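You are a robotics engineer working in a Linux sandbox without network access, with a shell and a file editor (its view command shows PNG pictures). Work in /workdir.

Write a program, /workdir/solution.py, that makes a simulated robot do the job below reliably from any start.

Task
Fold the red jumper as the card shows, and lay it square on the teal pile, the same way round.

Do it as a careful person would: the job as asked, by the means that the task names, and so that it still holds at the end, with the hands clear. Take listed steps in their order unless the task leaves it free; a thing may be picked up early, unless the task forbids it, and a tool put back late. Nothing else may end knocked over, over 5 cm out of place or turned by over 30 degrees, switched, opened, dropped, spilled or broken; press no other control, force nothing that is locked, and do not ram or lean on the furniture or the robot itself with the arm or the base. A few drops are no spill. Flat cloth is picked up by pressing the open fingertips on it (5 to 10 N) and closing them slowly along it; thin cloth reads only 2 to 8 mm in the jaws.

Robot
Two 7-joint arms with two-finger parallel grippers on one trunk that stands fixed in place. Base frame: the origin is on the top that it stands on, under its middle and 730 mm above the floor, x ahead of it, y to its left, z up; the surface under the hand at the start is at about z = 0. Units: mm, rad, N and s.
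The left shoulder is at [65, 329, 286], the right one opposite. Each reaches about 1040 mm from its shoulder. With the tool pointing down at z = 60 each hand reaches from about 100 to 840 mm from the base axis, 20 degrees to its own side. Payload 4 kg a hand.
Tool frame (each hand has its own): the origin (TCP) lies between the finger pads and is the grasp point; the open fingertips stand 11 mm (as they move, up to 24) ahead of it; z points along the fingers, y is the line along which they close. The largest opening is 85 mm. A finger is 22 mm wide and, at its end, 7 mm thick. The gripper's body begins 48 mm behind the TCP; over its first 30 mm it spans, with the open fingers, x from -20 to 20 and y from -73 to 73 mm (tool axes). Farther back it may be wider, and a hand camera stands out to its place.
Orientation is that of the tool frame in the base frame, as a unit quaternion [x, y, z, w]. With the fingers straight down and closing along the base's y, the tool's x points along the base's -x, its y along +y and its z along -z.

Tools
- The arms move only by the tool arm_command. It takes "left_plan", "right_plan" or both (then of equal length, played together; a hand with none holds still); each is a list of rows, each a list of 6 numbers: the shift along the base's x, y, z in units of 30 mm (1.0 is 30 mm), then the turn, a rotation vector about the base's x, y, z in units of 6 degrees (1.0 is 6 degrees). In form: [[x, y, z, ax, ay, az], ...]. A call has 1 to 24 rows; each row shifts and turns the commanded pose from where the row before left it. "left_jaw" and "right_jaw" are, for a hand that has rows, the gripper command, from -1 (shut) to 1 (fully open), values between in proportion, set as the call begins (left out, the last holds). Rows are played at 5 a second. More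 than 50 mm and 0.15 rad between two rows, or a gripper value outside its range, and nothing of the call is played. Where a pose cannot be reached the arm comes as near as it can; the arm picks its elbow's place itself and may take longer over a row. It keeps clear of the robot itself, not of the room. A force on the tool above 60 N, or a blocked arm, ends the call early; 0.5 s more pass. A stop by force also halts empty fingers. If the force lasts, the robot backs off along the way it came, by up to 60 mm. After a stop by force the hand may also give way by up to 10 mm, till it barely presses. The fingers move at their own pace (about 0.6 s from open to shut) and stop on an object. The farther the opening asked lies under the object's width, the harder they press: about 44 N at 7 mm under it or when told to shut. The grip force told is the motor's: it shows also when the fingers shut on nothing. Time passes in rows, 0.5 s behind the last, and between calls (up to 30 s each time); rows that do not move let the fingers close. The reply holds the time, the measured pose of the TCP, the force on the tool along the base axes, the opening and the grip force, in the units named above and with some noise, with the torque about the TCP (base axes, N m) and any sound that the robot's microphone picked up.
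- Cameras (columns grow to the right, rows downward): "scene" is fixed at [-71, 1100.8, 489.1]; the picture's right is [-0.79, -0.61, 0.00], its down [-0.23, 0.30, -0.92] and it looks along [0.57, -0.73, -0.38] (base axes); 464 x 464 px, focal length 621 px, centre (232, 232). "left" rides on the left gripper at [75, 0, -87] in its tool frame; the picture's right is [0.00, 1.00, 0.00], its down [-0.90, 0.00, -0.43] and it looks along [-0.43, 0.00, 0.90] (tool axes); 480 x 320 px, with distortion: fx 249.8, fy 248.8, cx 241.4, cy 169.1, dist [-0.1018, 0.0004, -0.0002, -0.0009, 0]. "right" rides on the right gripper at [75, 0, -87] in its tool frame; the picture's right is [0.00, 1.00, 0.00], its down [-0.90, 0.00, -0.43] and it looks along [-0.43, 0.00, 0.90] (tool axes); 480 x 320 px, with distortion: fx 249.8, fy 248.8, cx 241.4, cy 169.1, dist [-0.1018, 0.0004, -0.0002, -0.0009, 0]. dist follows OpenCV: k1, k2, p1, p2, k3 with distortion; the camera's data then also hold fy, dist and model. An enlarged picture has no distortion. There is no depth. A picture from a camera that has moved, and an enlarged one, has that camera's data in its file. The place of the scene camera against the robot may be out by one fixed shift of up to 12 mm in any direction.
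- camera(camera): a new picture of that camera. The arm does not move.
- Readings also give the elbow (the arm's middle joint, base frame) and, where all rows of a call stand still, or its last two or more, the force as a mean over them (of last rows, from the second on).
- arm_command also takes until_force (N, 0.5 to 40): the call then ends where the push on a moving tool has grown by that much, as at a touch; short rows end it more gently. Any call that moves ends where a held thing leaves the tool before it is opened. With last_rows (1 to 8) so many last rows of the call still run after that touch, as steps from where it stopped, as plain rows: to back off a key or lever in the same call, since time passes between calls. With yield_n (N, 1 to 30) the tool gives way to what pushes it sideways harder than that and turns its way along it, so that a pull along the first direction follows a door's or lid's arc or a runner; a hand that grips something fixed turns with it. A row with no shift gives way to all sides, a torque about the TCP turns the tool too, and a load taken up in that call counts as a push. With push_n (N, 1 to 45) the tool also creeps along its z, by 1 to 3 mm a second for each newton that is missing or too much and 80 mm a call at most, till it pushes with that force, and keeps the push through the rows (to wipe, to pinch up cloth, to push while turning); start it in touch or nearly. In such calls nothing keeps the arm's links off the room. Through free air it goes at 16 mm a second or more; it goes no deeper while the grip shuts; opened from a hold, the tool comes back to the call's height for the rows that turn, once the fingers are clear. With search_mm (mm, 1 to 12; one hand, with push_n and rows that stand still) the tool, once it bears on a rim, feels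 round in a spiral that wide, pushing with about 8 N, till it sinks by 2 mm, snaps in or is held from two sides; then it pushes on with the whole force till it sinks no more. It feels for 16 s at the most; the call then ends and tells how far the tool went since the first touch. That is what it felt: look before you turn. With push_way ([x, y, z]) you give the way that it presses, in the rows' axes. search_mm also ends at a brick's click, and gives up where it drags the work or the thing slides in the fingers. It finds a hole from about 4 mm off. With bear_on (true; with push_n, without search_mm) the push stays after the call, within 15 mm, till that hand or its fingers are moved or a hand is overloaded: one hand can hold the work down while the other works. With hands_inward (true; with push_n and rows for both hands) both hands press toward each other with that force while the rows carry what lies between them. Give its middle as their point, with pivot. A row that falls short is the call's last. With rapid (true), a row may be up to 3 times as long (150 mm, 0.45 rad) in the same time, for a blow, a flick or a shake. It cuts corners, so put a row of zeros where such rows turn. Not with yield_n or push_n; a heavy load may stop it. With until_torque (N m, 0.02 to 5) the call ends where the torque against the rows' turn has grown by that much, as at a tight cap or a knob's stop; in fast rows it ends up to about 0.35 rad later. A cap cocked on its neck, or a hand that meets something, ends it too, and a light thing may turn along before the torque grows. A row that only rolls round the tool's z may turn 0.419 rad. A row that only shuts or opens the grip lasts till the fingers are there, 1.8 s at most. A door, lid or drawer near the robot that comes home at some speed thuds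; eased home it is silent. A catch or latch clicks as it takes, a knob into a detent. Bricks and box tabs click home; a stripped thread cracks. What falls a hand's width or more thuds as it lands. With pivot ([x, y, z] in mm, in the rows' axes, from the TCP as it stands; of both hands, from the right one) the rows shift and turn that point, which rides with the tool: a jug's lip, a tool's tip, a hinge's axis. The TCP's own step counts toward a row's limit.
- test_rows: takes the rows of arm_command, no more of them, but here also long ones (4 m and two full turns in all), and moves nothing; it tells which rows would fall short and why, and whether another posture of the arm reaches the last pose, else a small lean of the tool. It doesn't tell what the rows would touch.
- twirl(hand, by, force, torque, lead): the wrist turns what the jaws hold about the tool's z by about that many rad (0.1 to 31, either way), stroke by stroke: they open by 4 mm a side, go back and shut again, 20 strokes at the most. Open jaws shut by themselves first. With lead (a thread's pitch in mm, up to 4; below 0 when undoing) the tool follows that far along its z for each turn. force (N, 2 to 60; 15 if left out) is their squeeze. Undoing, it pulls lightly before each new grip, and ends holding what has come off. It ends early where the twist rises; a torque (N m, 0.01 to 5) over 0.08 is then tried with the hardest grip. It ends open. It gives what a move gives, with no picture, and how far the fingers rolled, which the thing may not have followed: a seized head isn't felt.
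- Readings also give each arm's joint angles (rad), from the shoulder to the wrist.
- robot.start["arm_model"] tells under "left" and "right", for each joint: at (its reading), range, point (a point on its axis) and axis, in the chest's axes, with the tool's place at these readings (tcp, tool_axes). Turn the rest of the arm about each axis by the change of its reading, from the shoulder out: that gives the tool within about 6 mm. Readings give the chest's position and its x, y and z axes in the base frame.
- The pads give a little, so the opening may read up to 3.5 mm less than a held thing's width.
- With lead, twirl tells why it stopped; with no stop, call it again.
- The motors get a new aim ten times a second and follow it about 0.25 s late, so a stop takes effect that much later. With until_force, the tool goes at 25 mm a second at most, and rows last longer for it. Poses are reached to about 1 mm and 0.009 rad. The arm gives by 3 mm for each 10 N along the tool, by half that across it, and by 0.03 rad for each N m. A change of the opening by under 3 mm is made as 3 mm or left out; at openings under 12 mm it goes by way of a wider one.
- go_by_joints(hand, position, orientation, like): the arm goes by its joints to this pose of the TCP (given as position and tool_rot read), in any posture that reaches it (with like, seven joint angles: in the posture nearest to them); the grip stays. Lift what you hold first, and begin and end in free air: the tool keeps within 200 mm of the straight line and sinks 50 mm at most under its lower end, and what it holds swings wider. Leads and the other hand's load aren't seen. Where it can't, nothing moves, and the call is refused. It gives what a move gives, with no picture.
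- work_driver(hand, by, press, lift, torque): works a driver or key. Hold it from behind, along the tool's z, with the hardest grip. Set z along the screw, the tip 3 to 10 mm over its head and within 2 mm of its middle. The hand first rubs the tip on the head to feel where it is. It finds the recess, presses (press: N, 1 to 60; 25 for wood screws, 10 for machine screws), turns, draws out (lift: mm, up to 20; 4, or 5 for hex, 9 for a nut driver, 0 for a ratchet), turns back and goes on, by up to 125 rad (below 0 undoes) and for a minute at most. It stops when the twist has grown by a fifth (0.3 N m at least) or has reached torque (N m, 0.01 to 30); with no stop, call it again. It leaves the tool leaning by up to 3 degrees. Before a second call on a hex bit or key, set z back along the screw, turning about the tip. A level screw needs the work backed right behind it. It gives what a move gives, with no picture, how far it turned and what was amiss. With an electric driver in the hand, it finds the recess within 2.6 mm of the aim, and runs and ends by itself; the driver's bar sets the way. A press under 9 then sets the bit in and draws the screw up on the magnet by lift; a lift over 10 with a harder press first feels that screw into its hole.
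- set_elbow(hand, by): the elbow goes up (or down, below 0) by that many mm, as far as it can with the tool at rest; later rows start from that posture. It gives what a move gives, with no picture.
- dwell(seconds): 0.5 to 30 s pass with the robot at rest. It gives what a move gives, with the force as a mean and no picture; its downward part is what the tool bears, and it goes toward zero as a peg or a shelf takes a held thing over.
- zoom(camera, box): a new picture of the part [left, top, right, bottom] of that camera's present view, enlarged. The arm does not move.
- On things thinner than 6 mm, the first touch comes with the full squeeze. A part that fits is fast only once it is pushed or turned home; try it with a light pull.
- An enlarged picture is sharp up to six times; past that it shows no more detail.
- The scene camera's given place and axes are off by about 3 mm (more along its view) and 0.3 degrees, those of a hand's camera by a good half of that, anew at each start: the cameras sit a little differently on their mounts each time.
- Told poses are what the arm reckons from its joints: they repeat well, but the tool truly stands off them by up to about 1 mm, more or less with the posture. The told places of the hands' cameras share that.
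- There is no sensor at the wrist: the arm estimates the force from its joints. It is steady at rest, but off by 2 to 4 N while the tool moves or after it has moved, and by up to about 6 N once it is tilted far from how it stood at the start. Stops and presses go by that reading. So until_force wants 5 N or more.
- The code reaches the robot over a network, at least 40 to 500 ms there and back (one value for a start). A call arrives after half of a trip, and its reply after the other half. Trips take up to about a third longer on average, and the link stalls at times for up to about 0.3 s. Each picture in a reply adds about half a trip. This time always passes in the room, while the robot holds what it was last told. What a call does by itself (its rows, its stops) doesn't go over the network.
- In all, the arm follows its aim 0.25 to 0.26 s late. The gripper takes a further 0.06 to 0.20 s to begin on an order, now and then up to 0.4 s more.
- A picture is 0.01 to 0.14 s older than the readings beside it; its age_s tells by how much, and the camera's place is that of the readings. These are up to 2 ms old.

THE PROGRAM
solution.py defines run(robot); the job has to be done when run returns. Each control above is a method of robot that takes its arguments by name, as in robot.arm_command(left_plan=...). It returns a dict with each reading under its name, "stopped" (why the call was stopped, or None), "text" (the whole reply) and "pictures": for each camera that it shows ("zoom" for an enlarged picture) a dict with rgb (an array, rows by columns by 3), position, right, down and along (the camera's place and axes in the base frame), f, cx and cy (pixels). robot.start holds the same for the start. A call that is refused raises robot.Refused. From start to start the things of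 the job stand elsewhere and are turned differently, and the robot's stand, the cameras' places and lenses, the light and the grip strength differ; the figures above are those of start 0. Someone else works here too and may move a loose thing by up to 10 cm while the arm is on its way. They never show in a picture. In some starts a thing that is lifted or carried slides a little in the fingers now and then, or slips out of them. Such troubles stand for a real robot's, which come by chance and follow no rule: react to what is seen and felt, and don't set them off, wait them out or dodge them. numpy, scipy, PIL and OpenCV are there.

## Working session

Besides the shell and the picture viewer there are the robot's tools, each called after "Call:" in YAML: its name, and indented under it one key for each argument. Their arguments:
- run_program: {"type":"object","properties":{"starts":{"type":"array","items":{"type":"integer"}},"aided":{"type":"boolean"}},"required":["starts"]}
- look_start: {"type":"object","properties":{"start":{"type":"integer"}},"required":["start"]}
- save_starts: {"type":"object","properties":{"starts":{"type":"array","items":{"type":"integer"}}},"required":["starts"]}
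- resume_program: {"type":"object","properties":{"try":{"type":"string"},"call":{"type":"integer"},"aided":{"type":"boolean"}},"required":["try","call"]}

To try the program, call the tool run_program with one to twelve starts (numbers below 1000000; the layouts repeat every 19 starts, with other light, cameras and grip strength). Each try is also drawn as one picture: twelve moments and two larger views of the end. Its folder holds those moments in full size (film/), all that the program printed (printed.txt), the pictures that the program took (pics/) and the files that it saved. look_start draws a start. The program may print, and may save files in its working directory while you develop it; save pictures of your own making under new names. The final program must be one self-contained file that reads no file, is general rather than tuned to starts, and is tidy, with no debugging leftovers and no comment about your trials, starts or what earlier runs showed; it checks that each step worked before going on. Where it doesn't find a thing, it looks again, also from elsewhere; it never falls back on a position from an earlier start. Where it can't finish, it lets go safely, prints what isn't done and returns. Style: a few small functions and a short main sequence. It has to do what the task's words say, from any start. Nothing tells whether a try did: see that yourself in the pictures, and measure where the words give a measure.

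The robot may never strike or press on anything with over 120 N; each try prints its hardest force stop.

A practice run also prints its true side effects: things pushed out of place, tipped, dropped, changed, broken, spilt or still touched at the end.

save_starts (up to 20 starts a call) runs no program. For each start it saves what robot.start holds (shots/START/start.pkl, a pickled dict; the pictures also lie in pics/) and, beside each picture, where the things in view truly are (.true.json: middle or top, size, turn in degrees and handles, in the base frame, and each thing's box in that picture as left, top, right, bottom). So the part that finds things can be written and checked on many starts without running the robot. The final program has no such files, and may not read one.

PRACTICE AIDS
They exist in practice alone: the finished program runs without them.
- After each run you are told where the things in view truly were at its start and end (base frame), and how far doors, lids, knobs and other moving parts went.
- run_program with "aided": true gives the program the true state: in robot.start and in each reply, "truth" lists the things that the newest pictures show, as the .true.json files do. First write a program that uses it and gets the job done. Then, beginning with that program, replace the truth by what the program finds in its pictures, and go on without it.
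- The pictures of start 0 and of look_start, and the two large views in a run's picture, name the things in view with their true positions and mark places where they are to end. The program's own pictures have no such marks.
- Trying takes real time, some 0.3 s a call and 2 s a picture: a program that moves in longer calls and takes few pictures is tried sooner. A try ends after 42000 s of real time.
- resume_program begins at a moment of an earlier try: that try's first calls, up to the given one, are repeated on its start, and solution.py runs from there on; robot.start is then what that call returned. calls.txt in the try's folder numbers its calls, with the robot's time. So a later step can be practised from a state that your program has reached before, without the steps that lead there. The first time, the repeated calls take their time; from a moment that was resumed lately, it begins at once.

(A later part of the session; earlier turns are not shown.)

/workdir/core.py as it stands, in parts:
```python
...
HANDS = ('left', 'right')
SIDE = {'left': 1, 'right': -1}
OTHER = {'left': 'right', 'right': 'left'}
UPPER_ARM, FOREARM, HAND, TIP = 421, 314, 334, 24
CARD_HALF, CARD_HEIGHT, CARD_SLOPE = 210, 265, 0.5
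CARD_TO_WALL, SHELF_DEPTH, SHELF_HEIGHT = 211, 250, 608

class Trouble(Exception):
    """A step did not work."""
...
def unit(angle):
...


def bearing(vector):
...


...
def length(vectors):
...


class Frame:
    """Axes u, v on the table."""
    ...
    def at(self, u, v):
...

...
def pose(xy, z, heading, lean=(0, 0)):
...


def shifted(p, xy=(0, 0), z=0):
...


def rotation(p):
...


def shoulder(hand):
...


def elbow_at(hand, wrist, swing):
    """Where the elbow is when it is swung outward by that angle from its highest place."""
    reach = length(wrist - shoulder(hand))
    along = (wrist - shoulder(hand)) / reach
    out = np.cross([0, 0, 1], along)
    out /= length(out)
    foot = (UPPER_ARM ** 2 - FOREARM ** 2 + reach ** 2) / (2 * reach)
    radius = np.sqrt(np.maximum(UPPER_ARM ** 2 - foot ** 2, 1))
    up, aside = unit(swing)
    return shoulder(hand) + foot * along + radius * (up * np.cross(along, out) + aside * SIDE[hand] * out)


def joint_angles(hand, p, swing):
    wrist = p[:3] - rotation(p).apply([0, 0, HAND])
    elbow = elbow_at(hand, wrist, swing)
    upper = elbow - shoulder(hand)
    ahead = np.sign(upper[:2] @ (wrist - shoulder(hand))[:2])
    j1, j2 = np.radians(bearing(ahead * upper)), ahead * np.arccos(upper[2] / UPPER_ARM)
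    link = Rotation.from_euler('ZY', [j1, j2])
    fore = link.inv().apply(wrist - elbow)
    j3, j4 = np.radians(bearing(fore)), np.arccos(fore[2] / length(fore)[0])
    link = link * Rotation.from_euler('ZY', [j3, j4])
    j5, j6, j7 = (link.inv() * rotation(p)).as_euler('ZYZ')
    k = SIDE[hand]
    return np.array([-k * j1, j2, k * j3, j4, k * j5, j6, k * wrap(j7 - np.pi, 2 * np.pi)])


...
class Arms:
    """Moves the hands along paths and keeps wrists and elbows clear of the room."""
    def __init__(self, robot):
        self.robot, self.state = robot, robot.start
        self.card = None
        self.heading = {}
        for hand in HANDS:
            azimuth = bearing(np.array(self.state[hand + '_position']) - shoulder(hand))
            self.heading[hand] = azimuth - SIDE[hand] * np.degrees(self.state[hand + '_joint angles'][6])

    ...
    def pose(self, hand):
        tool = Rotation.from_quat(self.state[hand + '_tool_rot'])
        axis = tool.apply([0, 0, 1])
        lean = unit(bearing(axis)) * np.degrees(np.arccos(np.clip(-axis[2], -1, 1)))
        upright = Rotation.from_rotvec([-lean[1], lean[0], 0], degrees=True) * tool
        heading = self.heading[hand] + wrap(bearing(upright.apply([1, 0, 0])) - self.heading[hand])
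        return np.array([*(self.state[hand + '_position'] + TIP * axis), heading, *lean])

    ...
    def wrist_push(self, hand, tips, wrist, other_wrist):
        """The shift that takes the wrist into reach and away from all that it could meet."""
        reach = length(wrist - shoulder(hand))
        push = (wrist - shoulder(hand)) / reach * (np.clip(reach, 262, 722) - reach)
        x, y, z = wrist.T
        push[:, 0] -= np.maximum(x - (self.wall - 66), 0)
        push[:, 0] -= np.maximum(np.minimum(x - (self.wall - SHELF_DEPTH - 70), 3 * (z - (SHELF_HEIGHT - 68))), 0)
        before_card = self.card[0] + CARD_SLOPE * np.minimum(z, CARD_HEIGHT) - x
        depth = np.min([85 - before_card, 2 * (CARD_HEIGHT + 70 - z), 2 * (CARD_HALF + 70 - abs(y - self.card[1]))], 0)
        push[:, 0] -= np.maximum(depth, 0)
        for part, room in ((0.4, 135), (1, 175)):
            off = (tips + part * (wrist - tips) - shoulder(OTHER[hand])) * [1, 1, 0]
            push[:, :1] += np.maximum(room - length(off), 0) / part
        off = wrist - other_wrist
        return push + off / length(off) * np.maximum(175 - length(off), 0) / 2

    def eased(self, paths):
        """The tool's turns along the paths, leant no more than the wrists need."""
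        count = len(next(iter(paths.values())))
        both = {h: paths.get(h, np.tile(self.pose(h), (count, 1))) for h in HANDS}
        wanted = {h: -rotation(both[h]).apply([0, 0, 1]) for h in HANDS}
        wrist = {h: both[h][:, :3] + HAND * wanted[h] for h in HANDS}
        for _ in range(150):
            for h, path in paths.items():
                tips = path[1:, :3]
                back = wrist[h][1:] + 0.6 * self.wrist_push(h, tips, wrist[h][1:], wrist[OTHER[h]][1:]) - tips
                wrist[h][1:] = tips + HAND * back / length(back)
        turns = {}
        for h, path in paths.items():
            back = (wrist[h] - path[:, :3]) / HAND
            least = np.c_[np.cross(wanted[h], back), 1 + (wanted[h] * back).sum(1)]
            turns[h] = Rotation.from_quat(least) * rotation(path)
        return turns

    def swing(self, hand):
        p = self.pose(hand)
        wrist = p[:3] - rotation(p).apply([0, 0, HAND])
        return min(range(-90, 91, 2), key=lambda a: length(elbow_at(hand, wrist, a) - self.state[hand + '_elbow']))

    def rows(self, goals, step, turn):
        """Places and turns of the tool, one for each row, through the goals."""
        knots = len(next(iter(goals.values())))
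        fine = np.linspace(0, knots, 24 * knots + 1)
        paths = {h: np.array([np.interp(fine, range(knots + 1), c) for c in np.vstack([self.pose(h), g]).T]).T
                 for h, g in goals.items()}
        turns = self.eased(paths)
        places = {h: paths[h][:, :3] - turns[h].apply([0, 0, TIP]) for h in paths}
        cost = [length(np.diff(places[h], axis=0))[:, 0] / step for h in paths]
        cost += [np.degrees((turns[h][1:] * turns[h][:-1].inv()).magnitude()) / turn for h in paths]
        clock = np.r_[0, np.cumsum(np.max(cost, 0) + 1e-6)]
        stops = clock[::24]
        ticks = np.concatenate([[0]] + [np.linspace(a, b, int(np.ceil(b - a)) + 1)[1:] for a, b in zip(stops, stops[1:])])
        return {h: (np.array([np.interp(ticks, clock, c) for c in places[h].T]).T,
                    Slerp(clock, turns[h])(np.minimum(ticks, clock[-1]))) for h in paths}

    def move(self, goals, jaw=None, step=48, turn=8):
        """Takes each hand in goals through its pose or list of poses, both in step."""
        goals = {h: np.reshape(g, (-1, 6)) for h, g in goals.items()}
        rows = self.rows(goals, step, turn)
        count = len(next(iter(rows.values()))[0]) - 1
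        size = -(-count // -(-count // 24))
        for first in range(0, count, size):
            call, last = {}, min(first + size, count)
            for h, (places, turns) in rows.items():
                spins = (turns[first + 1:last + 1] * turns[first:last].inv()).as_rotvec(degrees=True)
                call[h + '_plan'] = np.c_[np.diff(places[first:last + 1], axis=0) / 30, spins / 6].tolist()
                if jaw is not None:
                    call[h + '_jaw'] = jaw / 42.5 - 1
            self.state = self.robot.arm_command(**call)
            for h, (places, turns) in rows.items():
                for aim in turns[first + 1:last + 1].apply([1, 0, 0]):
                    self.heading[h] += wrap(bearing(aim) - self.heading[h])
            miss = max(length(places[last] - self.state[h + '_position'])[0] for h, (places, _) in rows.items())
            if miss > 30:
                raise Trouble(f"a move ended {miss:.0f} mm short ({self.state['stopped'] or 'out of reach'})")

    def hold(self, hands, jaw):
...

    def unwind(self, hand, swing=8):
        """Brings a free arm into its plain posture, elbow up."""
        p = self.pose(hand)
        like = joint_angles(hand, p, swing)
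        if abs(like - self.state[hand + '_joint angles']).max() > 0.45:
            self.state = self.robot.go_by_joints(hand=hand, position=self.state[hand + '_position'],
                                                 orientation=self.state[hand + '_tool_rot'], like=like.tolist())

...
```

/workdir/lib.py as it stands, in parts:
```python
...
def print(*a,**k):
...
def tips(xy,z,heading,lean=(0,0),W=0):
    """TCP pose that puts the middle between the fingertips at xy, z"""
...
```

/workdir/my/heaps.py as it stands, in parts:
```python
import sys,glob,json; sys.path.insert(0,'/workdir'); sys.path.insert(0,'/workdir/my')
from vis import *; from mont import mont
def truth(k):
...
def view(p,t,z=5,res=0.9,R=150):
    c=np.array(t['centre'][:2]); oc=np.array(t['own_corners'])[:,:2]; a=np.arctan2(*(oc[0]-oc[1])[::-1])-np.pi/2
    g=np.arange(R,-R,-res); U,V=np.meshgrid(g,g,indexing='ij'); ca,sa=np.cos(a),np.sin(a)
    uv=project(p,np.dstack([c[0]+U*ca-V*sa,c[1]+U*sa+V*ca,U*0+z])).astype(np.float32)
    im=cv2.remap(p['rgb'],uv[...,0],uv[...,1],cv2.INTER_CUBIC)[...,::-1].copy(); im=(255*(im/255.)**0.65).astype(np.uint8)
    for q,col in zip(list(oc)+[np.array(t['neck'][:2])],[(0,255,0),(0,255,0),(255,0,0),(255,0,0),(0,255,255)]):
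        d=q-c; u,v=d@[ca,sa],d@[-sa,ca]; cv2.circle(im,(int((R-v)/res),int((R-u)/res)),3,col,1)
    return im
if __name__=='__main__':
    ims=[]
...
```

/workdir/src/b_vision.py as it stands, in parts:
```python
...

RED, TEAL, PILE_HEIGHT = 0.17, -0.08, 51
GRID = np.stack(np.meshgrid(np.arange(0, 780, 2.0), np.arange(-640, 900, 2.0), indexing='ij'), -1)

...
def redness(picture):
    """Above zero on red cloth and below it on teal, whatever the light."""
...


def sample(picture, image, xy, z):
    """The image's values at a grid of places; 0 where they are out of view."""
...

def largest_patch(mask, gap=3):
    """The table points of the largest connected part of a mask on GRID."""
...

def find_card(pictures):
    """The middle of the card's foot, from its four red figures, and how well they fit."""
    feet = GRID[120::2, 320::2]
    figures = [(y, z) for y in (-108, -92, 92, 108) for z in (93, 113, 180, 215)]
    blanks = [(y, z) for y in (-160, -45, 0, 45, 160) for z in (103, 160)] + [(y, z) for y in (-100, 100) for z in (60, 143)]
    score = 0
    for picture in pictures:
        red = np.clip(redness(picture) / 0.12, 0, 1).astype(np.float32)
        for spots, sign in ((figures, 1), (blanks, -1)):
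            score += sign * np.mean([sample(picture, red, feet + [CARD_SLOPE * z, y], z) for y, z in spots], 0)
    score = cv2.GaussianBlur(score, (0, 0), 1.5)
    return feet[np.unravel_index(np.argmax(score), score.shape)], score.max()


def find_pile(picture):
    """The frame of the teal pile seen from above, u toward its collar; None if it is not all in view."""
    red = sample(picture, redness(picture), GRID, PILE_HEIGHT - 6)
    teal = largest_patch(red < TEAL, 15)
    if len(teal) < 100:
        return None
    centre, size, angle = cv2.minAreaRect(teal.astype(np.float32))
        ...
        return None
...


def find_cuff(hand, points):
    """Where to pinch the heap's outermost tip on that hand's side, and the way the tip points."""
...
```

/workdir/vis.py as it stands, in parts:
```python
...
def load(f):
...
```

```bash
cd /workdir; python - <<'E'
s=open('src/a_motion.py').read()
s=s.replace("CARD_TO_WALL, SHELF_DEPTH, SHELF_HEIGHT = 211, 250, 608","CARD_TO_WALL, SHELF_DEPTH, SHELF_HEIGHT = 223, 250, 608\nNEAREST, FARTHEST = 256, 722")
s=s.replace("np.clip(reach, 262, 722)","np.clip(reach, NEAREST, FARTHEST)")
s=s.replace("push[:, 0] -= np.maximum(depth, 0)","push[:, 0] -= np.maximum(depth, 0)")
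s=s.replace("""        self.heading = {}
""","""        self.heading, self.sunk = {}, dict.fromkeys(HANDS, 0)
""")
s=s.replace("np.array([*(self.state[hand + '_position'] + TIP * axis), heading, *lean])","np.array([*(self.state[hand + '_position'] + TIP * axis + self.sunk[hand]), heading, *lean])")
a=s.index("    def swing(self, hand):"); b=s.index("    def rows(")
s=s[:a]+'''    def leant(self, hand, p):
        """The pose, leant across the fingers where that brings it into reach and leaves both tips level."""
        def cost(q):
            reach = length(wrist_at(q) - shoulder(hand))[0]
            return abs(reach - np.clip(reach, NEAREST, FARTHEST)) + 2 * length(q - p)[0]
        return min((p + pose((0, 0), 0, 0, a * unit(p[3])) for a in range(-24, 25)), key=cost)

    def touching(self, goals, width, press):
        """The goals at the height where the lowest fingertip is that far into the table."""
        turns = self.eased({h: np.array([g, g]) for h, g in goals.items()})
        drawn_back = np.interp(width, [0, 20, 40, 60], [0, 0.4, 2.1, 5.6])
        corners = [[x, y * (width / 2 + 7), -drawn_back] for x in (-11, 11) for y in (-1, 1)]
        return {h: pose(g[:2], -press - turns[h][1].apply(corners)[:, 2].min(), g[3], g[4:]) for h, g in goals.items()}

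'''+s[b:]
s=s.replace('''def elbow_at(''','''def wrist_at(p):
    return p[..., :3] - rotation(p).apply([0, 0, HAND])


def elbow_at(''')
s=s.replace("    wrist = p[:3] - rotation(p).apply([0, 0, HAND])\n    elbow","    wrist = wrist_at(p)\n    elbow")
s=s.replace('''        turns = self.eased(paths)
        places =''','''        for h, path in paths.items():
            out = path[1:, :3] - shoulder(h)
            path[1:, :2] -= (out / length(out) * np.maximum(length(out) - (FARTHEST + HAND - 6), 0))[:, :2]
        turns = self.eased(paths)
        places =''')
s=s.replace("def move(self, goals, jaw=None, step=48, turn=8):","def move(self, goals, jaw=None, step=48, turn=8, pressing=False):")
s=s.replace('''            for h, (places, turns) in rows.items():
                for aim in''','''            for h, (places, turns) in rows.items():
                self.sunk[h] = (places[last] - self.state[h + '_position']) * (pressing and not self.state['stopped'])
                for aim in''')
a=s.index("    def unwind(")
s=s[:a]+'''    def unwind(self, hand, heading=None):
        """Brings a free arm into its plain posture, elbow up, and turns the hand to that heading."""
        p = self.pose(hand)
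        p[3] = p[3] if heading is None else heading
        like = joint_angles(hand, p, 8)
        if abs(like - self.state[hand + '_joint angles']).max() > 0.45:
            try:
                self.state = self.robot.go_by_joints(hand=hand, position=self.state[hand + '_position'],
                                                     orientation=rotation(p).as_quat().tolist(), like=like.tolist())
                self.heading[hand] = p[3]
            except self.robot.Refused:
                self.move({hand: p})

    def picture(self, camera):
        return self.robot.camera(camera=camera)['pictures'][camera]
'''
open('src/a_motion.py','w').write(s)

s=open('src/b_vision.py').read()
a=s.index("def find_card("); b=s.index("def find_pile(")
s=s[:a]+'''def find_card(picture):
    """The middle of the card's foot, from its four red figures; None if they don't show."""
    feet = GRID[120::2, 320::2]
    figures = [(y, z) for y in (-108, -92, 92, 108) for z in (93, 113, 180, 215)]
    blanks = [(y, z) for y in (-160, -45, 0, 45, 160) for z in (103, 160)] + [(y, z) for y in (-100, 100) for z in (60, 143)]
    red = np.clip(redness(picture) / 0.12, 0, 1).astype(np.float32)
    on, off = (np.mean([sample(picture, red, feet + [CARD_SLOPE * z, y], z) for y, z in spots], 0)
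               for spots in (figures, blanks))
    score = cv2.GaussianBlur(on - off, (0, 0), 1.5)
    return feet[np.unravel_index(np.argmax(score), score.shape)] if score.max() > 0.25 else None


'''+s[b:s.index("def find_cuff(")]+'''def find_tip(points, direction):
    """The middle of the cloth's outermost tip in that direction."""
    tip = points[np.argmax(points @ unit(direction))]
    return points[length(points - tip)[:, 0] < 40].mean(0)


def edge(points, axis, sign, low, high):
    """The cloth's usual outer limit along one axis, between two values of the other."""
    across = points[:, 1 - axis]
    strips = [points[(across >= a) & (across < a + 4), axis] for a in np.arange(low, high, 4)]
    limits = [(sign * strip).max() for strip in strips if len(strip)]
    if not limits:
        raise Trouble('the jumper does not lie as it should')
    return sign * (np.median(limits) + 0.7)


def sides(points, u):
    """The left and the right edge of the jumper's body at u."""
    body = points[abs(points[:, 1]) < 185]
    return np.array([edge(body, 1, k, u - 8, u + 8) for k in (1, -1)])


def find_body(points):
    """The frame of the spread jumper, from its hem and its sides."""
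    body = Frame((0, np.median(points[points[:, 0] > points[:, 0].max() - 100, 1])), 0)
    back = np.array([-150, -120, -90, -60, -30])
    for _ in range(3):
        local = body.local(points)
        hem = edge(local, 0, 1, -70, 70)
        slope, v = np.polyfit(back, [sides(local, hem + b).mean() for b in back], 1)
        skew = (edge(local, 0, 1, v - 95, v - 35) - edge(local, 0, 1, v + 35, v + 95)) / 130
        angle = body.angle + bearing([1, 0.6 * slope + 0.4 * skew])
        body = Frame(body.at(hem, v) - BODY_LENGTH * unit(angle), angle)
    return body


def find_cuff(points, k):
    """The middle of the end of the sleeve that lies out to side k, and its direction; None if there is none."""
    root = np.array([96, 22 * k])
    sleeve = points[k * points[:, 1] > FOLD_LINE + 25] - root
    if len(sleeve) < 60:
        return None
    end = sleeve[length(sleeve)[:, 0] > length(sleeve).max() - 45]
    along = end @ unit(bearing(end.mean(0)))
    reach = np.percentile(along, 97)
    direction = bearing(end[along > reach - 22].mean(0))
    return root + reach * unit(direction), direction
'''
s=s.replace("RED, TEAL, PILE_HEIGHT = 0.17, -0.08, 51","RED, TEAL, PILE_HEIGHT = 0.17, -0.08, 51\nBODY_LENGTH, FOLD_LINE = 355, 87")
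open('src/b_vision.py','w').write(s)
E
cat > src/c_hands.py <<'E'


# ---------------------------------------------------------------- handling and looking

def arc(start, end, rise, count=6):
    """Poses over an arch from one pose to another."""
    part = np.linspace(0, np.pi, count + 1)[1:, None]
    return start + (end - start) * (1 - np.cos(part)) / 2 + np.sin(part) * pose((0, 0), rise, 0)


def pinch(arms, grips, width, slide=(0, 0), press=0, steps=1):
    """Presses the open fingertips on the cloth and shuts them while the hands slide into the grips."""
    grips = {h: arms.leant(h, g) for h, g in grips.items()}
    first, *closing = (arms.touching({h: shifted(g, -part * np.array(slide)) for h, g in grips.items()}, part * width, press)
                       for part in np.linspace(1, 0, steps + 1))
    arms.move({h: [shifted(g, z=np.clip(arms.pose(h)[2], 100, 150)), shifted(g, z=50)] for h, g in first.items()}, jaw=width)
    arms.move(first, step=25, pressing=True)
    log(arms, 'down')  # dev
    for done, stage in enumerate(closing, 1):
        arms.move({h: [g] * (1 + (done == steps)) for h, g in stage.items()}, jaw=width * (1 - done / steps), step=20, pressing=True)
        log(arms, 'shut')  # dev


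def let_go(arms, hands, way, width=26):
    """Opens the fingers, strokes the edge flat along that way and lifts them."""
    log(arms, 'laid')  # dev
    arms.hold(hands, width)
    arms.move({h: [shifted(arms.pose(h), way, 9), shifted(arms.pose(h), 1.25 * way, 85)] for h in hands})


def aside(arms, hand, y):
    """A pose where the hand waits on its own side of the line y."""
    return pose((arms.wall - 360, y + 330 * SIDE[hand]), 220, 45 * SIDE[hand])


def outward(hand, xy):
    """The heading that puts the camera on the hand's own side, as far as its wrist turns."""
    k = SIDE[hand]
    return k * min(90, 138 + k * bearing(xy - shoulder(hand)[:2]))


def look(arms, y, level=6):
    """The table points that the jumper covers, each half seen by the hand above it."""
    ways = {}
    for h, k in SIDE.items():
        p, xy = arms.pose(h), np.array([arms.wall - 360, y + 130 * k])
        back = (np.clip(p[0], xy[0] - 60, xy[0] + 40), y + k * max(k * (p[1] - y), 130))
        ways[h] = [shifted(p, z=max(100 - p[2], 0)), pose(back, max(p[2], 170), outward(h, xy)),
                   pose(xy, 380, outward(h, xy), (0, 6 * k))]
    arms.move(ways, jaw=40)
    log(arms, 'look')  # dev
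    for h in HANDS:
        arms.unwind(h)
    left, right = (sample(p, redness(p), GRID, level) for p in map(arms.picture, HANDS))
    show_truth(arms)  # dev
    return largest_patch(np.where(GRID[..., 1] > y, left, right) > RED)


def look_down(arms, xy):
    """A picture from straight above that place, taken with the left hand leant clear of the shelf."""
    arms.move({'left': pose(xy + [38, -50], 300, 90, (20, 12))})
    return arms.picture('left')
E
cat > src/d_steps.py <<'E'


# ---------------------------------------------------------------- the steps

def survey(arms):
    """Finds the card, and with it the wall, and the pile."""
    scene = arms.state['pictures']['scene']
    arms.card = find_card(scene) - [30, 0]
    arms.move({h: pose((min(p[0], arms.wall - 310), p[1]), 180, p[3]) for h, p in zip(HANDS, map(arms.pose, HANDS))}, jaw=40)
    for h, k in SIDE.items():
        arms.unwind(h, 60 * k)
    picture = look_down(arms, largest_patch(sample(scene, redness(scene), GRID, 40) < TEAL, 9).mean(0))
    arms.card = find_card(picture)
    return find_pile(picture)


def clear_line(arms, pile):
    """The y of a line with room for the spread sleeves on both sides."""
    corner = min(pile.at(u, v)[1] for u in (-92, 92) for v in (-92, 92))
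    return min(0, arms.card[1] - 435, corner - 325)


def find_cuffs(arms):
    """Looks at the heap from both sides and gives the grips on its two outermost tips."""
    scene = arms.picture('scene')
    free = (GRID[..., 0] < arms.wall - 50) & (GRID[..., 1] < arms.card[1] - 200)
    middle = largest_patch((sample(scene, redness(scene), GRID, 45) > RED) & free).mean(0) + [30, 0]
    for _ in range(3):
        spots = {h: middle + [0, 110 * k] for h, k in SIDE.items()}
        arms.move({h: pose(xy, 180, outward(h, xy)) for h, xy in spots.items()})
        log(arms, 'heap')  # dev
        left, right = (find_tip(largest_patch(sample(p, redness(p), GRID, 8) > RED), way)
                       for p, way in zip(map(arms.picture, HANDS), (85, -62)))
        off, middle = (left + right) / 2 - middle, (left + right) / 2
        say('    tips', left, right, off)  # dev
        if abs(off[1]) < 30 and abs(off[0]) < 80:
            ahead = bearing(left - right) - 90
            return {'left': pose(left + 10 * unit(ahead), 0, ahead - 120), 'right': pose(right + 10 * unit(ahead), 0, ahead - 67)}
    raise Trouble('the cuffs were not found')


def lay_out(arms, y):
    """Hangs the jumper by its cuffs and draws it onto the table, the hem folded back toward the robot."""
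    grips = find_cuffs(arms)
    for h in HANDS:
        arms.unwind(h, grips[h][3])
    pinch(arms, grips, 30, press=-0.5)
    show_truth(arms)  # dev
    x = min(330, arms.wall - 380)
    arms.move({h: [shifted(g, (-25, 0), 100), pose((x + 60, (g[1] + y + 335 * k) / 2), 200, 20 - 20 * k),
                   pose((x, y + 335 * k), 330, 90)] for (h, g), k in zip(grips.items(), (1, -1))})
    log(arms, 'up')  # dev

    def draw(*way):
        arms.move({h: [pose((x, y + half * k), z, 90 - 20 * k, (lean, 0)) for x, half, z, lean in way] for h, k in SIDE.items()})
    end = arms.wall - 280
    draw((125, 312, 315, -28))
    arms.hold(HANDS, None)
    draw((150, 312, 205, -25), (250, 312, 190, -8), (end - 17, 316, 35, 0), (end, 316, 12, 0))
    log(arms, 'drawn')  # dev
    arms.hold(HANDS, 50)


def turn_hem_out(arms, y):
    """Takes the hem by its corners and lays it over, away from the robot."""
    points = look(arms, y)
    middle = np.median(points[:, 1])
    points = points[abs(points[:, 1] - middle) < 180]
    crease = edge(points, 0, 1, middle - 90, middle + 90)
    corners = {h: points[np.argmax(points @ [-1, 0.6 * k])] + [10, -16 * k] for h, k in SIDE.items()}
    say('    hem', corners, crease)  # dev
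    pinch(arms, {h: pose(xy, 0, outward(h, xy)) for h, xy in corners.items()}, 36, press=-0.5)
    x, y = (corners['left'] + corners['right']) / 2
    half, radius = length(corners['left'] - corners['right'])[0] / 2, np.clip(crease - x, 185, 200)
    way = [(x + 0.3 * radius, 0.5 * radius, 0), (crease, 0.87 * radius, 0), (crease + 0.65 * radius, 0.6 * radius, 0),
           (min(crease + radius + 5, arms.wall - 90), 8, -10)]
    arms.move({h: [pose((x, y + half * k), z, 90 * k, (lean, 0)) for x, z, lean in way] for h, k in SIDE.items()})
    log(arms, 'flipped')  # dev
    arms.hold(HANDS, 30)
    arms.move({h: shifted(arms.pose(h), (22, 0), 6) * [1, 1, 1, 1, 0, 0] for h in HANDS})


def fold_side(arms, body, hand, points):
    """Folds that hand's side of the body in, by the shoulder and the corner of the hem."""
    k, y = SIDE[hand], body.origin[1]
    inward, folds = -k * body.v, []
    for u, out, z, lean in ((62, 152, 16, -4), (BODY_LENGTH - 17, np.clip(max(k * sides(points, BODY_LENGTH - 17)), 115, 140), 11, 0)):
        flap = max(out - 26 - FOLD_LINE, 5)
        grip = pose(body.at(u, k * (FOLD_LINE + flap)), 0, body.angle, 6 * inward + lean * body.u)
        folds.append((grip, pose(body.at(u, k * (FOLD_LINE - flap)), z, body.angle, -25 * inward + lean * body.u), flap + 10))
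    if length(folds[1][0][:2] - shoulder(OTHER[hand])[:2]) < 800 and not V['single']:
        rounds = [{hand: folds[0], OTHER[hand]: folds[1]}]
        arms.move({hand: shifted(folds[0][0], (20, 0), 170), OTHER[hand]: pose((arms.wall - 210, y - 130 * k), 170, body.angle)})
        arms.move({OTHER[hand]: shifted(folds[1][0], z=100)})
    else:
        rounds = [{hand: fold} for fold in folds]
        arms.move({hand: shifted(folds[0][0], z=170), OTHER[hand]: aside(arms, OTHER[hand], y)})
    for jobs in rounds:
        pinch(arms, {h: job[0] for h, job in jobs.items()}, 36, 18 * inward, press=0.5)
        arms.move({h: arc(arms.pose(h), *job[1:]) for h, job in jobs.items()}, step=30)
        let_go(arms, list(jobs), 22 * inward)
    arms.move({OTHER[hand]: pose((arms.wall - 240, y - 160 * k), 170, 0), hand: pose((arms.wall - 400, y + 140 * k), 170, 0)})


def lay_sleeve(arms, body, hand, cuff, direction):
    """Swings the sleeve over by its cuff and lays it down along the body."""
    k = SIDE[hand]
    root, start = np.array([42, 22 * k]), cuff - 24 * unit(direction)
    (du, dv), radius = start - root, length(start - root)[0]
    final = -k * np.degrees(np.arcsin(min((22 + V['cuff_v']) / radius, 0.5)))
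    heading, turn, along = body.angle + direction - 90 * k, 180 * k - direction + final, unit(body.angle + final)
    inward = -unit(body.angle + direction)
    grip = pose(body.at(*start), 0, heading, 6 * inward)
    arms.move({hand: shifted(grip, z=130), OTHER[hand]: aside(arms, OTHER[hand], body.origin[1])})
    pinch(arms, {hand: grip}, 36, 18 * inward, press=0.5)
    way = [pose(body.at(*(root + [du - 4, out * dv])), up * abs(dv), heading + part * turn)
           for out, up, part in ((0.88, 0.3, 0.05), (0.58, 0.7, 0.25), (0, 0.9, 0.5))]
    for part in (0.35, 0.7):
        ray = (1 - part) * np.array([du, 0, abs(dv)]) + part * radius * np.array([*unit(final), 0])
        ray *= 0.93 * radius / length(ray)
        way.append(pose(body.at(*(root + ray[:2])), ray[2] + 8, heading + turn * (1 + part) / 2, -15 * part * along))
    way.append(pose(body.at(*(root + (radius - 3) * unit(final))), 15, heading + turn, -20 * along))
    arms.move({hand: way}, step=35)
    let_go(arms, [hand], 22 * along)


def fold_hem(arms, body, points):
    """Folds the hem up to the shoulders."""
    upper, lower = sides(points, 55).mean(), sides(points, BODY_LENGTH - 14).mean()
    u = points[abs(points[:, 1] - upper) < 60, 0].min() + V['land'] + 26
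    hem = {h: edge(points, 0, 1, lower + 62 * k - 10, lower + 62 * k + 10) - 26 for h, k in SIDE.items()}
    arms.move({h: pose((arms.wall - 320, body.origin[1] + 130 * k), 160, 90 * k) for h, k in SIDE.items()})
    pinch(arms, {h: pose(body.at(hem[h], lower + 62 * k), 0, body.angle + 90 * k, -6 * body.u - 10 * k * body.v)
                 for h, k in SIDE.items()}, 36, -18 * body.u, press=0.5)
    arms.move({h: arc(arms.pose(h), pose(body.at(u, upper + 62 * k), 23, body.angle + 90 * k, 22 * body.u - 10 * k * body.v),
                      0.43 * (hem[h] - u), 8) for h, k in SIDE.items()}, step=35)
    let_go(arms, HANDS, -25 * body.u, 28)


def carry(arms, way, half=65):
    """Takes the two hands side by side through (place, height, direction, lean along it)."""
    arms.move({h: [pose(Frame(xy, angle).at(0, half * k), z, angle + 90, lean * unit(angle) - (1 + 11 * k) * unit(angle + 90))
                   for xy, z, angle, lean in way] for h, k in SIDE.items()}, step=35, turn=6)


def turn_onto_pile(arms, body, points, pile):
    """Lifts the folded jumper by its collar end and lays it over onto the pile, face up."""
    top, end, y = points[:, 0].min(), edge(points, 0, 1, -40, 40), body.origin[1]
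    middle, bite = sides(points, top + 57).mean(), V['bite']
    held = {h: edge(points, 0, -1, middle + 64 * k - 10, middle + 64 * k + 10) + bite for h, k in SIDE.items()}
    arms.move({h: pose((arms.wall - 380, y + 150 * k), 170, 90 if k > 0 else 0) for h, k in SIDE.items()})
    arms.unwind('right', 90)
    arms.unwind('left')
    pinch(arms, {h: pose(body.at(held[h], middle + 64 * k), 0, body.angle + 90, V['tilt'] * body.u - (1 + 11 * k) * body.v)
                 for h, k in SIDE.items()}, bite + 10, bite / 2 * body.u, press=V['press'], steps=V['steps'])
    u = np.mean(list(held.values()))
    hang = end - u + 5
    carry(arms, [(body.at(u + du, middle), z, body.angle, 0) for du, z in ((15, 60), (55, 125), (80, 175), (80, 235))])
    log(arms, 'lifted'); snap(arms, 'left', 'right'); show_truth(arms)  # dev
    carry(arms, [((max(arms.wall - 400, 250), (y + pile.origin[1]) / 2), 250, pile.angle / 2, 0),
                 (pile.at(-20, 0), 255, pile.angle, 0), (pile.at(-88, 0), hang + 85, pile.angle, 0)])
    log(arms, 'over'); snap(arms, 'left')  # dev
    stroke = 88 + hang - (end - top) / 2 + 3
    carry(arms, [(pile.at(-88 + on * stroke, 0), 70 + up * (hang - 13), pile.angle, V['roll'] * min(1.3 * on, 1))
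                 for on, up in ((0.03, 1), (0.3, 0.83), (0.62, 0.55), (0.88, 0.24), (1, 0))])
    log(arms, 'placed'); snap(arms, 'left', 'scene'); show_truth(arms)  # dev
    arms.hold(HANDS, 30)
    carry(arms, [(pile.at(stroke - 88 + bite, 0), z, pile.angle, lean) for z, lean in ((78, V['roll']), (160, -10))])
    arms.move({'right': aside(arms, 'right', pile.origin[1] - 100) + pose((0, 0), 0, 90), 'left': pose(pile.at(0, 40), 240, 90)})


def run(robot):
    arms = Arms(robot)
    arms = Arms(Spy(robot))  # dev
    pile = survey(arms)
    y = clear_line(arms, pile)
    say('variant', V, 'card', arms.card, 'pile', pile.origin, pile.angle, 'y', y)  # dev
    lay_out(arms, y)
    turn_hem_out(arms, y)
    points = look(arms, y)
    body = find_body(points)
    points, y = body.local(points), body.origin[1]
    say('    frame', body.origin, body.angle, widths(points))  # dev
    for hand, k in SIDE.items():
        fold_side(arms, body, hand, points)
        points = body.local(look(arms, y, 8))
        say('    side', widths(points), find_cuff(points, k))  # dev
        lay_sleeve(arms, body, hand, *find_cuff(points, k))
        points = body.local(look(arms, y, 8))
        say('    sleeve', widths(points))  # dev
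    fold_hem(arms, body, points)
    points = body.local(look(arms, y, 14))
    say('    packet', widths(points))  # dev
    turn_onto_pile(arms, body, points, pile)
    picture = look_down(arms, pile.origin)
    report(arms, pile, picture)  # dev
E
cat > src/z_dev.py <<'E'


# ================================================================ dev
import os, time, builtins, traceback
START=int(os.getcwd().split('start')[-1].split('_')[0]) if 'start' in os.getcwd() else int(os.environ.get('START',17))
_log=open('log.txt','a') if 'start' in os.getcwd() else None
_t0=time.time()
np.set_printoptions(suppress=True,precision=1,linewidth=200,legacy='1.25')
def say(*a): builtins.print(*a,file=_log,flush=True)
def swing(arms,h):
    w=wrist_at(arms.pose(h)); return min(range(-90,91,2),key=lambda a:length(elbow_at(h,w,a)-arms.state[h+'_elbow']))
def log(arms,tag,q=False):
    r=arms.state; arms.tag=tag; ps={h:arms.pose(h) for h in HANDS}
    for h in HANDS: ps[h][:3]-=arms.sunk[h]
    say(f"[{tag}] t={r['time_s']} real={time.time()-_t0:.0f}",*[f"{h[0]}:{ps[h].round().astype(int).tolist()} F{np.round(r[h+'_wrist_force']).astype(int).tolist()} w{r[h+'_width']} sw{swing(arms,h)}" for h in HANDS])
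    if q:
        for h in HANDS: say('     ',h,r[h+'_joint angles'],r[h+'_elbow'])
class Spy:
    def __init__(s,robot): s.r=robot; s.start=robot.start; s.Refused=robot.Refused; s.known={}; s.n=0
    def __getattr__(s,name):
        def call(**kw):
            try: r=getattr(s.r,name)(**kw)
            except s.Refused as e: say('   REFUSED',name,e); raise
            for t in r.get('truth',[]): s.known[t['name']+(' top' if t['centre'][2]>30 and 'teal' in t['name'] else '')]=t
            bad=[f'{k}: {v}' for k,v in r.items() if 'out of reach' in k]
            if r.get('stopped') or bad: say('   TROUBLE',name,r.get('stopped'),bad,[(r[h+'_position'],r[h+'_joint angles'],r[h+'_elbow']) for h in HANDS])
            return r
        return call
def show_truth(arms):
    t=arms.robot.known.get('red jumper')
    if t: say('    truth',*[f"{k}={np.array(t[k]).astype(int).tolist()}" for k in ('centre','own_corners','neck','top_z') if k in t],t.get('lies_open'))
def snap(arms,*cams):
    for c in cams: arms.picture(c)
def widths(q):
    out=[]
    for u in (30,55,100,160,220,280,340):
        try: out.append(f'{u}:{edge(q,1,1,u-8,u+8):.0f}/{edge(q,1,-1,u-8,u+8):.0f}')
        except Trouble: pass
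    return ' '.join(out)+f' ends {q[:,0].min():.0f} {q[:,0].max():.0f}'
def report(arms,pile,picture):
    q=pile.local(largest_patch(sample(picture,redness(picture),GRID,76)>RED,15)); log(arms,'end'); show_truth(arms)
    say('RESULT u',*[f'{edge(q,0,k,-70,70):.0f}' for k in (-1,1)],'v',*[f'{edge(q,1,k,-70,70):.0f}' for k in (-1,1)],'box',q.min(0),q.max(0),'pile',*pile.origin.round(),round(pile.angle))
    t=arms.robot.known.get('red jumper')
    if t: say('    in pile frame: corners',pile.local(np.array(t['corners'])[:,:2]).round().tolist(),'neck',pile.local(np.array(t['neck'][:2])),'top',t['top_z'])
    arms.move({'left':pose(pile.at(-20,190),120,pile.angle+90,-35*pile.v)}); arms.picture('left'); arms.picture('scene')
_run=run
def run(robot):
    try: _run(robot)
    except Exception: say(traceback.format_exc())
E
cat > src/v.py <<'E'
V=dict(single=0,cuff_v=25,land=18,bite=38,tilt=12,press=1,steps=3,roll=-30)
V.update({0:dict(tilt=8),1:dict(),2:dict(tilt=18),3:dict(bite=30,single=1),5:dict(bite=30,tilt=18),6:dict(),8:dict(steps=1),9:dict(tilt=18,single=1),12:dict(roll=-45,bite=30),13:dict(bite=30,tilt=8),14:dict(press=3),15:dict(roll=-45,cuff_v=55)}.get(START%19,{}))
E
cat > build.sh <<'E'
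#!/bin/sh
cd /workdir; cat src/a_motion.py src/b_vision.py > core.py; cat src/a_motion.py src/b_vision.py src/c_hands.py src/d_steps.py src/z_dev.py src/v.py > solution.py
E
chmod +x build.sh; ./build.sh
cat > my/dry.py <<'E'
"""dry run of solution.py against a fake robot with made-up silhouettes: dry.py layout..."""
import sys,os,json,glob; sys.path.insert(0,'/workdir'); sys.path.insert(0,'/workdir/my')
import numpy as np, pickle, cv2
from scipy.spatial.transform import Rotation as Rot
import solution as S
from heaps import truth
LAY={0:(558,605,288,612,-74),1:(610,670,336,649,-54),2:(554,309,273,418,-115),3:(605,410,326,434,-102),4:(411,722,122,725,-71),5:(557,318,288,343,-71),6:(614,325,331,268,-66),7:(459,474,186,491,-83),8:(613,417,334,461,-109),9:(610,702,330,678,-81),10:(508,684,228,646,-123),11:(607,362,336,388,-93),12:(555,346,272,388,-111),13:(606,684,328,644,-90),14:(561,670,278,641,-123),15:(606,446,320,398,-109),16:(604,428,323,444,-90),17:(610,620,329,684,-115),18:(563,459,285,397,-97)}
class Fake:
    class Refused(Exception): pass
    def __init__(s,k):
        s.start=pickle.load(open(f'/workdir/shots/{k}/start.pkl','rb')); s.st=dict(s.start); s.n=0; s.sw={h:8 for h in S.HANDS}; s.said=-9; s.L=LAY[k]
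    def out(s): s.st['stopped']=None; return dict(s.st)
    def fix(s,h):
        p=np.array(s.st[h+'_position']); R=Rot.from_quat(s.st[h+'_tool_rot']); w=p-R.apply([0,0,310]); a=S.Arms(s); a.state=s.st
        j=S.joint_angles(h,a.pose(h),s.sw[h]); s.st[h+'_joint angles']=j.round(2).tolist(); s.st[h+'_elbow']=S.elbow_at(h,w,s.sw[h]).round().tolist(); d=np.linalg.norm(w-S.shoulder(h))
        o=S.OTHER[h]; ow=np.array(s.st[o+'_position'])-Rot.from_quat(s.st[o+'_tool_rot']).apply([0,0,310])
        def line(h,w): e=np.array(s.st[h+'_elbow']); return np.vstack([np.linspace(e,w,8),np.linspace(w,np.array(s.st[h+'_position'])*0.7+0.3*w,6)])
        gap=S.length(line(h,w)[:,None]-line(o,ow)[None]).min()
        cam=p+R.apply([75,0,-87]); cx,cy=s.L[:2]; near=[q.round() for q in (cam,*np.linspace(p,w,6)[1:]) if (q[2]<300 and abs(q[1]-cy)<255 and q[0]>cx-76+0.5*q[2]-50) or q[0]>cx+135-(30 if q is cam else 55)]
        if (d>733 or d<250 or abs(j[6])>2.85 or j[5]>2 or j[5]<0.1 or abs(j[4])>2.7 or gap<135 or near) and s.n>s.said+5: s.said=s.n; print('   KIN',h,p.round(),w.round(),round(d),np.array2string(j,precision=2),'gap',round(gap),near)
    def go_by_joints(s,hand,position,orientation,like): s.st[hand+'_position']=position; s.st[hand+'_tool_rot']=orientation; s.fix(hand); return s.out()
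    def set_elbow(s,hand,by): return s.out()
    def arm_command(s,**a):
        n=len(a.get('left_plan',a.get('right_plan'))); assert 1<=n<=24
        for h in S.HANDS:
            if h+'_jaw' in a: s.st[h+'_width']=max((a[h+'_jaw']+1)*42.5,5)
        for i in range(n):
            s.n+=1
            for h in S.HANDS:
                if h+'_plan' in a:
                    r=np.array(a[h+'_plan'][i]); assert np.linalg.norm(r[:3])*30<=50 and np.radians(np.linalg.norm(r[3:])*6)<=0.15,r
                    s.st[h+'_position']=(s.st[h+'_position']+r[:3]*30).tolist(); s.st[h+'_tool_rot']=(Rot.from_rotvec(r[3:]*6,degrees=True)*Rot.from_quat(s.st[h+'_tool_rot'])).as_quat().tolist(); s.fix(h)
        return s.out()
    def camera(s,camera): return s.start
def shape(polys,o):
    m=np.zeros(S.GRID.shape[:2],np.uint8)
    for p in polys: cv2.fillPoly(m,[((np.array(p)+o-S.GRID[0,0])/2)[:,::-1].round().astype(np.int32)],1)
    return S.GRID[m>0]
def patch(k):
    L=LAY[k]; t=truth(k); c=np.array(t['centre'][:2]); oc=np.array(t['own_corners'])[:,:2]; H=S.Frame(c,S.bearing(oc[0]-oc[1])-90)
    S.find_card=lambda p:np.array([L[0]-88.,L[1]]); S.find_pile=lambda p:S.Frame(L[2:4],L[4]+90)
    S.find_tip=lambda pts,way:H.at(34,71) if way>0 else H.at(32,-100)
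    def half(k,st):
        b={0:[(0,0),(0,40),(42,148),(150,148),(355,129),(355,0)],1:[(0,0),(0,40),(20,87),(355,87),(355,0)]}[min(st,1)]
        s={0:[[(42,148),(150,148),(180,330),(140,340)]],1:[[(60,80),(170,80),(150,280),(110,280)]],2:[]}[st]
        return [[(u,k*v) for u,v in p] for p in [b]+s]
    seq=[[[(-55,129),(-55,-129),(150,-148),(150,148)]]]+[half(1,a)+half(-1,b) for a,b in ((0,0),(1,0),(2,0),(2,1),(2,2))]+[[[(0,40),(10,88),(185,88),(185,-88),(10,-88),(0,-40)]]]
    def look(arms,y,level=6):
        real_look(arms,y,level); return shape(seq.pop(0),[arms.wall-450,y])
    S.look=look; S.report=lambda *a:None
    lp=S.largest_patch
real_look=S.look; lp=S.largest_patch
if __name__=='__main__':
    if os.environ.get('Q'): S.log=lambda *a:None
    for k in map(int,sys.argv[1:]):
        print('=====',k); patch(k); f=Fake(k); S.run(f); print('rows',f.n)
E
python my/dry.py 17
```

```text
===== 17
   KIN left [417. 465. 302.] [395. 465. 611.] 486 [-0.92  0.17 -0.64  1.72  0.09  1.21 -2.88] gap 475 []
variant {'single': 0, 'cuff_v': 25, 'land': 18, 'bite': 38, 'tilt': 12, 'press': 1, 'steps': 3, 'roll': -30} card [522. 620.] pile [329. 684.] -25 y 0
[heap] t=0.0 real=0 l:[536, 329, 180, 90, 0, 0] F[0, 0, 0] w40.0 sw8 r:[536, 109, 180, -90, 0, 0] F[0, 0, 0] w40.0 sw8
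    tips [496.7 311.5] [579.  161.6] [ 2.1 17.8]
[down] t=0.0 real=0 l:[506, 316, -1, -91, 0, 0] F[0, 0, 0] w30.000000000000004 sw8 r:[588, 166, 0, -38, 0, 1] F[0, 0, 0] w30.000000000000004 sw8
[shut] t=0.0 real=0 l:[506, 316, 1, -91, 0, 0] F[0, 0, 0] w5 sw8 r:[588, 166, 1, -38, 0, 1] F[0, 0, 0] w5 sw8
[up] t=0.0 real=0 l:[330, 335, 330, 90, 0, 0] F[0, 0, 0] w5 sw8 r:[330, -335, 330, 90, 0, 0] F[0, 0, 0] w5 sw8
[drawn] t=0.0 real=0 l:[465, 316, 12, 70, 0, 0] F[0, 0, 0] w5 sw8 r:[465, -316, 12, 110, 0, 0] F[0, 0, 0] w5 sw8
[look] t=0.0 real=1 l:[385, 130, 380, 90, 0, 6] F[0, 0, 0] w40.0 sw8 r:[385, -130, 380, -90, 0, -6] F[0, 0, 0] w40.0 sw8
    hem {'left': array([250., 112.]), 'right': array([ 250., -112.])} 444.7
   KIN left [250. 112.  39.] [250. 112. 349.] 296 [ 0.65  0.53 -0.27  2.36  0.48  0.3  -2.9 ] gap 225 []
[down] t=0.0 real=1 l:[250, 112, -1, 89, 0, 0] F[0, 0, 0] w36.0 sw8 r:[250, -112, -1, -89, 0, 0] F[0, 0, 0] w36.0 sw8
[shut] t=0.0 real=1 l:[250, 112, 1, 89, 0, 0] F[0, 0, 0] w5 sw8 r:[250, -112, 1, -89, 0, 0] F[0, 0, 0] w5 sw8
[flipped] t=0.0 real=1 l:[644, 112, 8, 90, -6, 0] F[0, 0, 0] w5 sw8 r:[644, -112, 8, -90, -6, 0] F[0, 0, 0] w5 sw8
[look] t=0.0 real=1 l:[385, 130, 380, 90, 0, 6] F[0, 0, 0] w40.0 sw8 r:[385, -130, 380, -90, 0, -6] F[0, 0, 0] w40.0 sw8
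    frame [295.7  -0. ] 1.3027551975274565e-14 30:124/-124 55:181/-181 100:265/-265 160:336/-337 220:143/-143 280:137/-137 340:131/-131 ends 0 354
[down] t=0.0 real=1 l:[358, 144, 1, 0, -4, -6] F[0, 0, 0] w36.0 sw8 r:[634, 123, 1, 0, 6, -5] F[0, 0, 0] w36.0 sw8
[shut] t=0.0 real=1 l:[358, 126, 1, 0, -4, -6] F[0, 0, 0] w5 sw8 r:[634, 105, 1, 0, 5, -6] F[0, 0, 0] w5 sw8
   KIN left [359. 106.  71.] [381.  96. 380.] 408 [ 0.45  0.57 -0.25  2.    0.19  0.67 -0.82] gap 130 []
[laid] t=0.0 real=1 l:[358, 48, 16, 0, -4, 25] F[0, 0, 0] w5 sw8 r:[634, 69, 11, 0, 0, 25] F[0, 0, 0] w5 sw8
   KIN left [359.  10. 123.] [ 380. -121.  403.] 565 [ 0.85  0.79 -0.19  1.41  0.31  1.38 -1.13] gap 127 []
[look] t=0.0 real=1 l:[385, 130, 380, 90, 0, 6] F[0, 0, 0] w40.0 sw8 r:[385, -130, 380, -90, 0, -6] F[0, 0, 0] w40.0 sw8
    side 30:89/-124 55:89/-181 100:251/-265 160:191/-337 220:89/-143 280:89/-137 340:89/-131 ends 0 354 (array([130.3, 279.4]), 82.41341557895082)
[down] t=0.0 real=1 l:[425, 273, 0, -8, -1, -6] F[0, 0, 0] w36.0 sw8 r:[385, -330, 220, -45, 0, 0] F[0, 0, 0] w40.0 sw8
[shut] t=0.0 real=1 l:[423, 256, 0, -8, -1, -6] F[0, 0, 0] w5 sw8 r:[385, -330, 220, -45, 0, 0] F[0, 0, 0] w40.0 sw8
[laid] t=0.0 real=1 l:[579, -24, 15, 79, -17, 3] F[0, 0, 0] w5 sw8 r:[385, -330, 220, -45, 0, 0] F[0, 0, 0] w40.0 sw8
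[look] t=0.0 real=1 l:[385, 130, 380, 90, 0, 6] F[0, 0, 0] w40.0 sw8 r:[385, -130, 380, -90, 0, -6] F[0, 0, 0] w40.0 sw8
    sleeve 30:89/-124 55:89/-181 100:89/-265 160:89/-337 220:89/-143 280:89/-137 340:89/-131 ends 0 354
[down] t=0.0 real=2 l:[634, -123, 1, 0, 6, 5] F[0, 0, 0] w36.0 sw8 r:[358, -144, 1, 0, -4, 6] F[0, 0, 0] w36.0 sw8
[shut] t=0.0 real=2 l:[634, -105, 1, 0, 5, 6] F[0, 0, 0] w5 sw8 r:[358, -126, 1, 0, -4, 6] F[0, 0, 0] w5 sw8
[laid] t=0.0 real=2 l:[634, -69, 11, 0, 0, -25] F[0, 0, 0] w5 sw8 r:[358, -48, 16, 0, -4, -25] F[0, 0, 0] w5 sw8
[look] t=0.0 real=2 l:[385, 130, 380, 90, 0, 6] F[0, 0, 0] w40.0 sw8 r:[385, -130, 380, -90, 0, -6] F[0, 0, 0] w40.0 sw8
    side 30:89/-89 55:89/-89 100:89/-251 160:89/-189 220:89/-89 280:89/-89 340:89/-89 ends 0 354 (array([ 130.2, -279.4]), -82.43172034306775)
[down] t=0.0 real=2 l:[385, 330, 220, 45, 0, 0] F[0, 0, 0] w40.0 sw8 r:[425, -273, 0, 8, -1, 6] F[0, 0, 0] w36.0 sw8
[shut] t=0.0 real=2 l:[385, 330, 220, 45, 0, 0] F[0, 0, 0] w40.0 sw8 r:[423, -256, 0, 8, -1, 6] F[0, 0, 0] w5 sw8
[laid] t=0.0 real=2 l:[385, 330, 220, 45, 0, 0] F[0, 0, 0] w40.0 sw8 r:[579, 24, 15, -79, -17, -3] F[0, 0, 0] w5 sw8
[look] t=0.0 real=2 l:[385, 130, 380, 90, 0, 6] F[0, 0, 0] w40.0 sw8 r:[385, -130, 380, -90, 0, -6] F[0, 0, 0] w40.0 sw8
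    sleeve 30:89/-89 55:89/-89 100:89/-89 160:89/-89 220:89/-89 280:89/-89 340:89/-89 ends 0 354
[down] t=0.0 real=2 l:[643, 62, 2, 90, -6, -10] F[0, 0, 0] w36.0 sw8 r:[643, -62, 2, -90, -6, 10] F[0, 0, 0] w36.0 sw8
[shut] t=0.0 real=2 l:[625, 62, 2, 90, -6, -10] F[0, 0, 0] w5 sw8 r:[625, -62, 2, -90, -6, 10] F[0, 0, 0] w5 sw8
   KIN left [374.  66. 129.] [280. 119. 419.] 332 [ 0.46  0.35 -0.38  2.25  0.82  0.32 -3.12] gap 167 []
[laid] t=0.0 real=2 l:[340, 62, 23, 90, 22, -10] F[0, 0, 0] w5 sw8 r:[340, -62, 23, -90, 22, 10] F[0, 0, 0] w5 sw8
   KIN left [306.  82. 146.] [218. 122. 441.] 304 [ 0.44  0.23 -0.56  2.34  0.73  0.43  3.1 ] gap 178 []
[look] t=0.0 real=2 l:[385, 130, 380, 90, 0, 6] F[0, 0, 0] w40.0 sw8 r:[385, -130, 380, -90, 0, -6] F[0, 0, 0] w40.0 sw8
    packet 30:89/-89 55:89/-89 100:89/-89 160:89/-89 ends 0 184
   KIN left [313.  69. 111.] [249. 133. 407.] 299 [ 0.48  0.33 -0.4   2.35  0.68  0.23 -3.06] gap 176 []
[down] t=0.0 real=3 l:[318, 64, 4, 90, 12, -12] F[0, 0, 0] w48.0 sw8 r:[318, -64, 4, 90, 12, 10] F[0, 0, 0] w48.0 sw8
[shut] t=0.0 real=3 l:[325, 64, 5, 90, 12, -12] F[0, 0, 0] w32.0 sw8 r:[325, -64, 4, 90, 12, 10] F[0, 0, 0] w32.0 sw8
[shut] t=0.0 real=3 l:[331, 64, 4, 90, 12, -12] F[0, 0, 0] w16.0 sw8 r:[331, -64, 4, 90, 12, 10] F[0, 0, 0] w16.0 sw8
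[shut] t=0.0 real=3 l:[337, 64, 3, 90, 12, -12] F[0, 0, 0] w5 sw8 r:[337, -64, 2, 90, 12, 10] F[0, 0, 0] w5 sw8
[lifted] t=0.0 real=3 l:[417, 65, 235, 90, 0, -12] F[0, 0, 0] w5 sw8 r:[417, -65, 235, 90, 0, 10] F[0, 0, 0] w5 sw8
[over] t=0.0 real=3 l:[277, 780, 233, 65, -5, -11] F[0, 0, 0] w5 sw8 r:[222, 662, 233, 68, -2, 63] F[0, 0, 0] w5 sw8
[placed] t=0.0 real=3 l:[410, 718, 70, 65, -32, 2] F[0, 0, 0] w5 sw8 r:[355, 600, 70, 54, 0, 54] F[0, 0, 0] w5 sw8
rows 529
```

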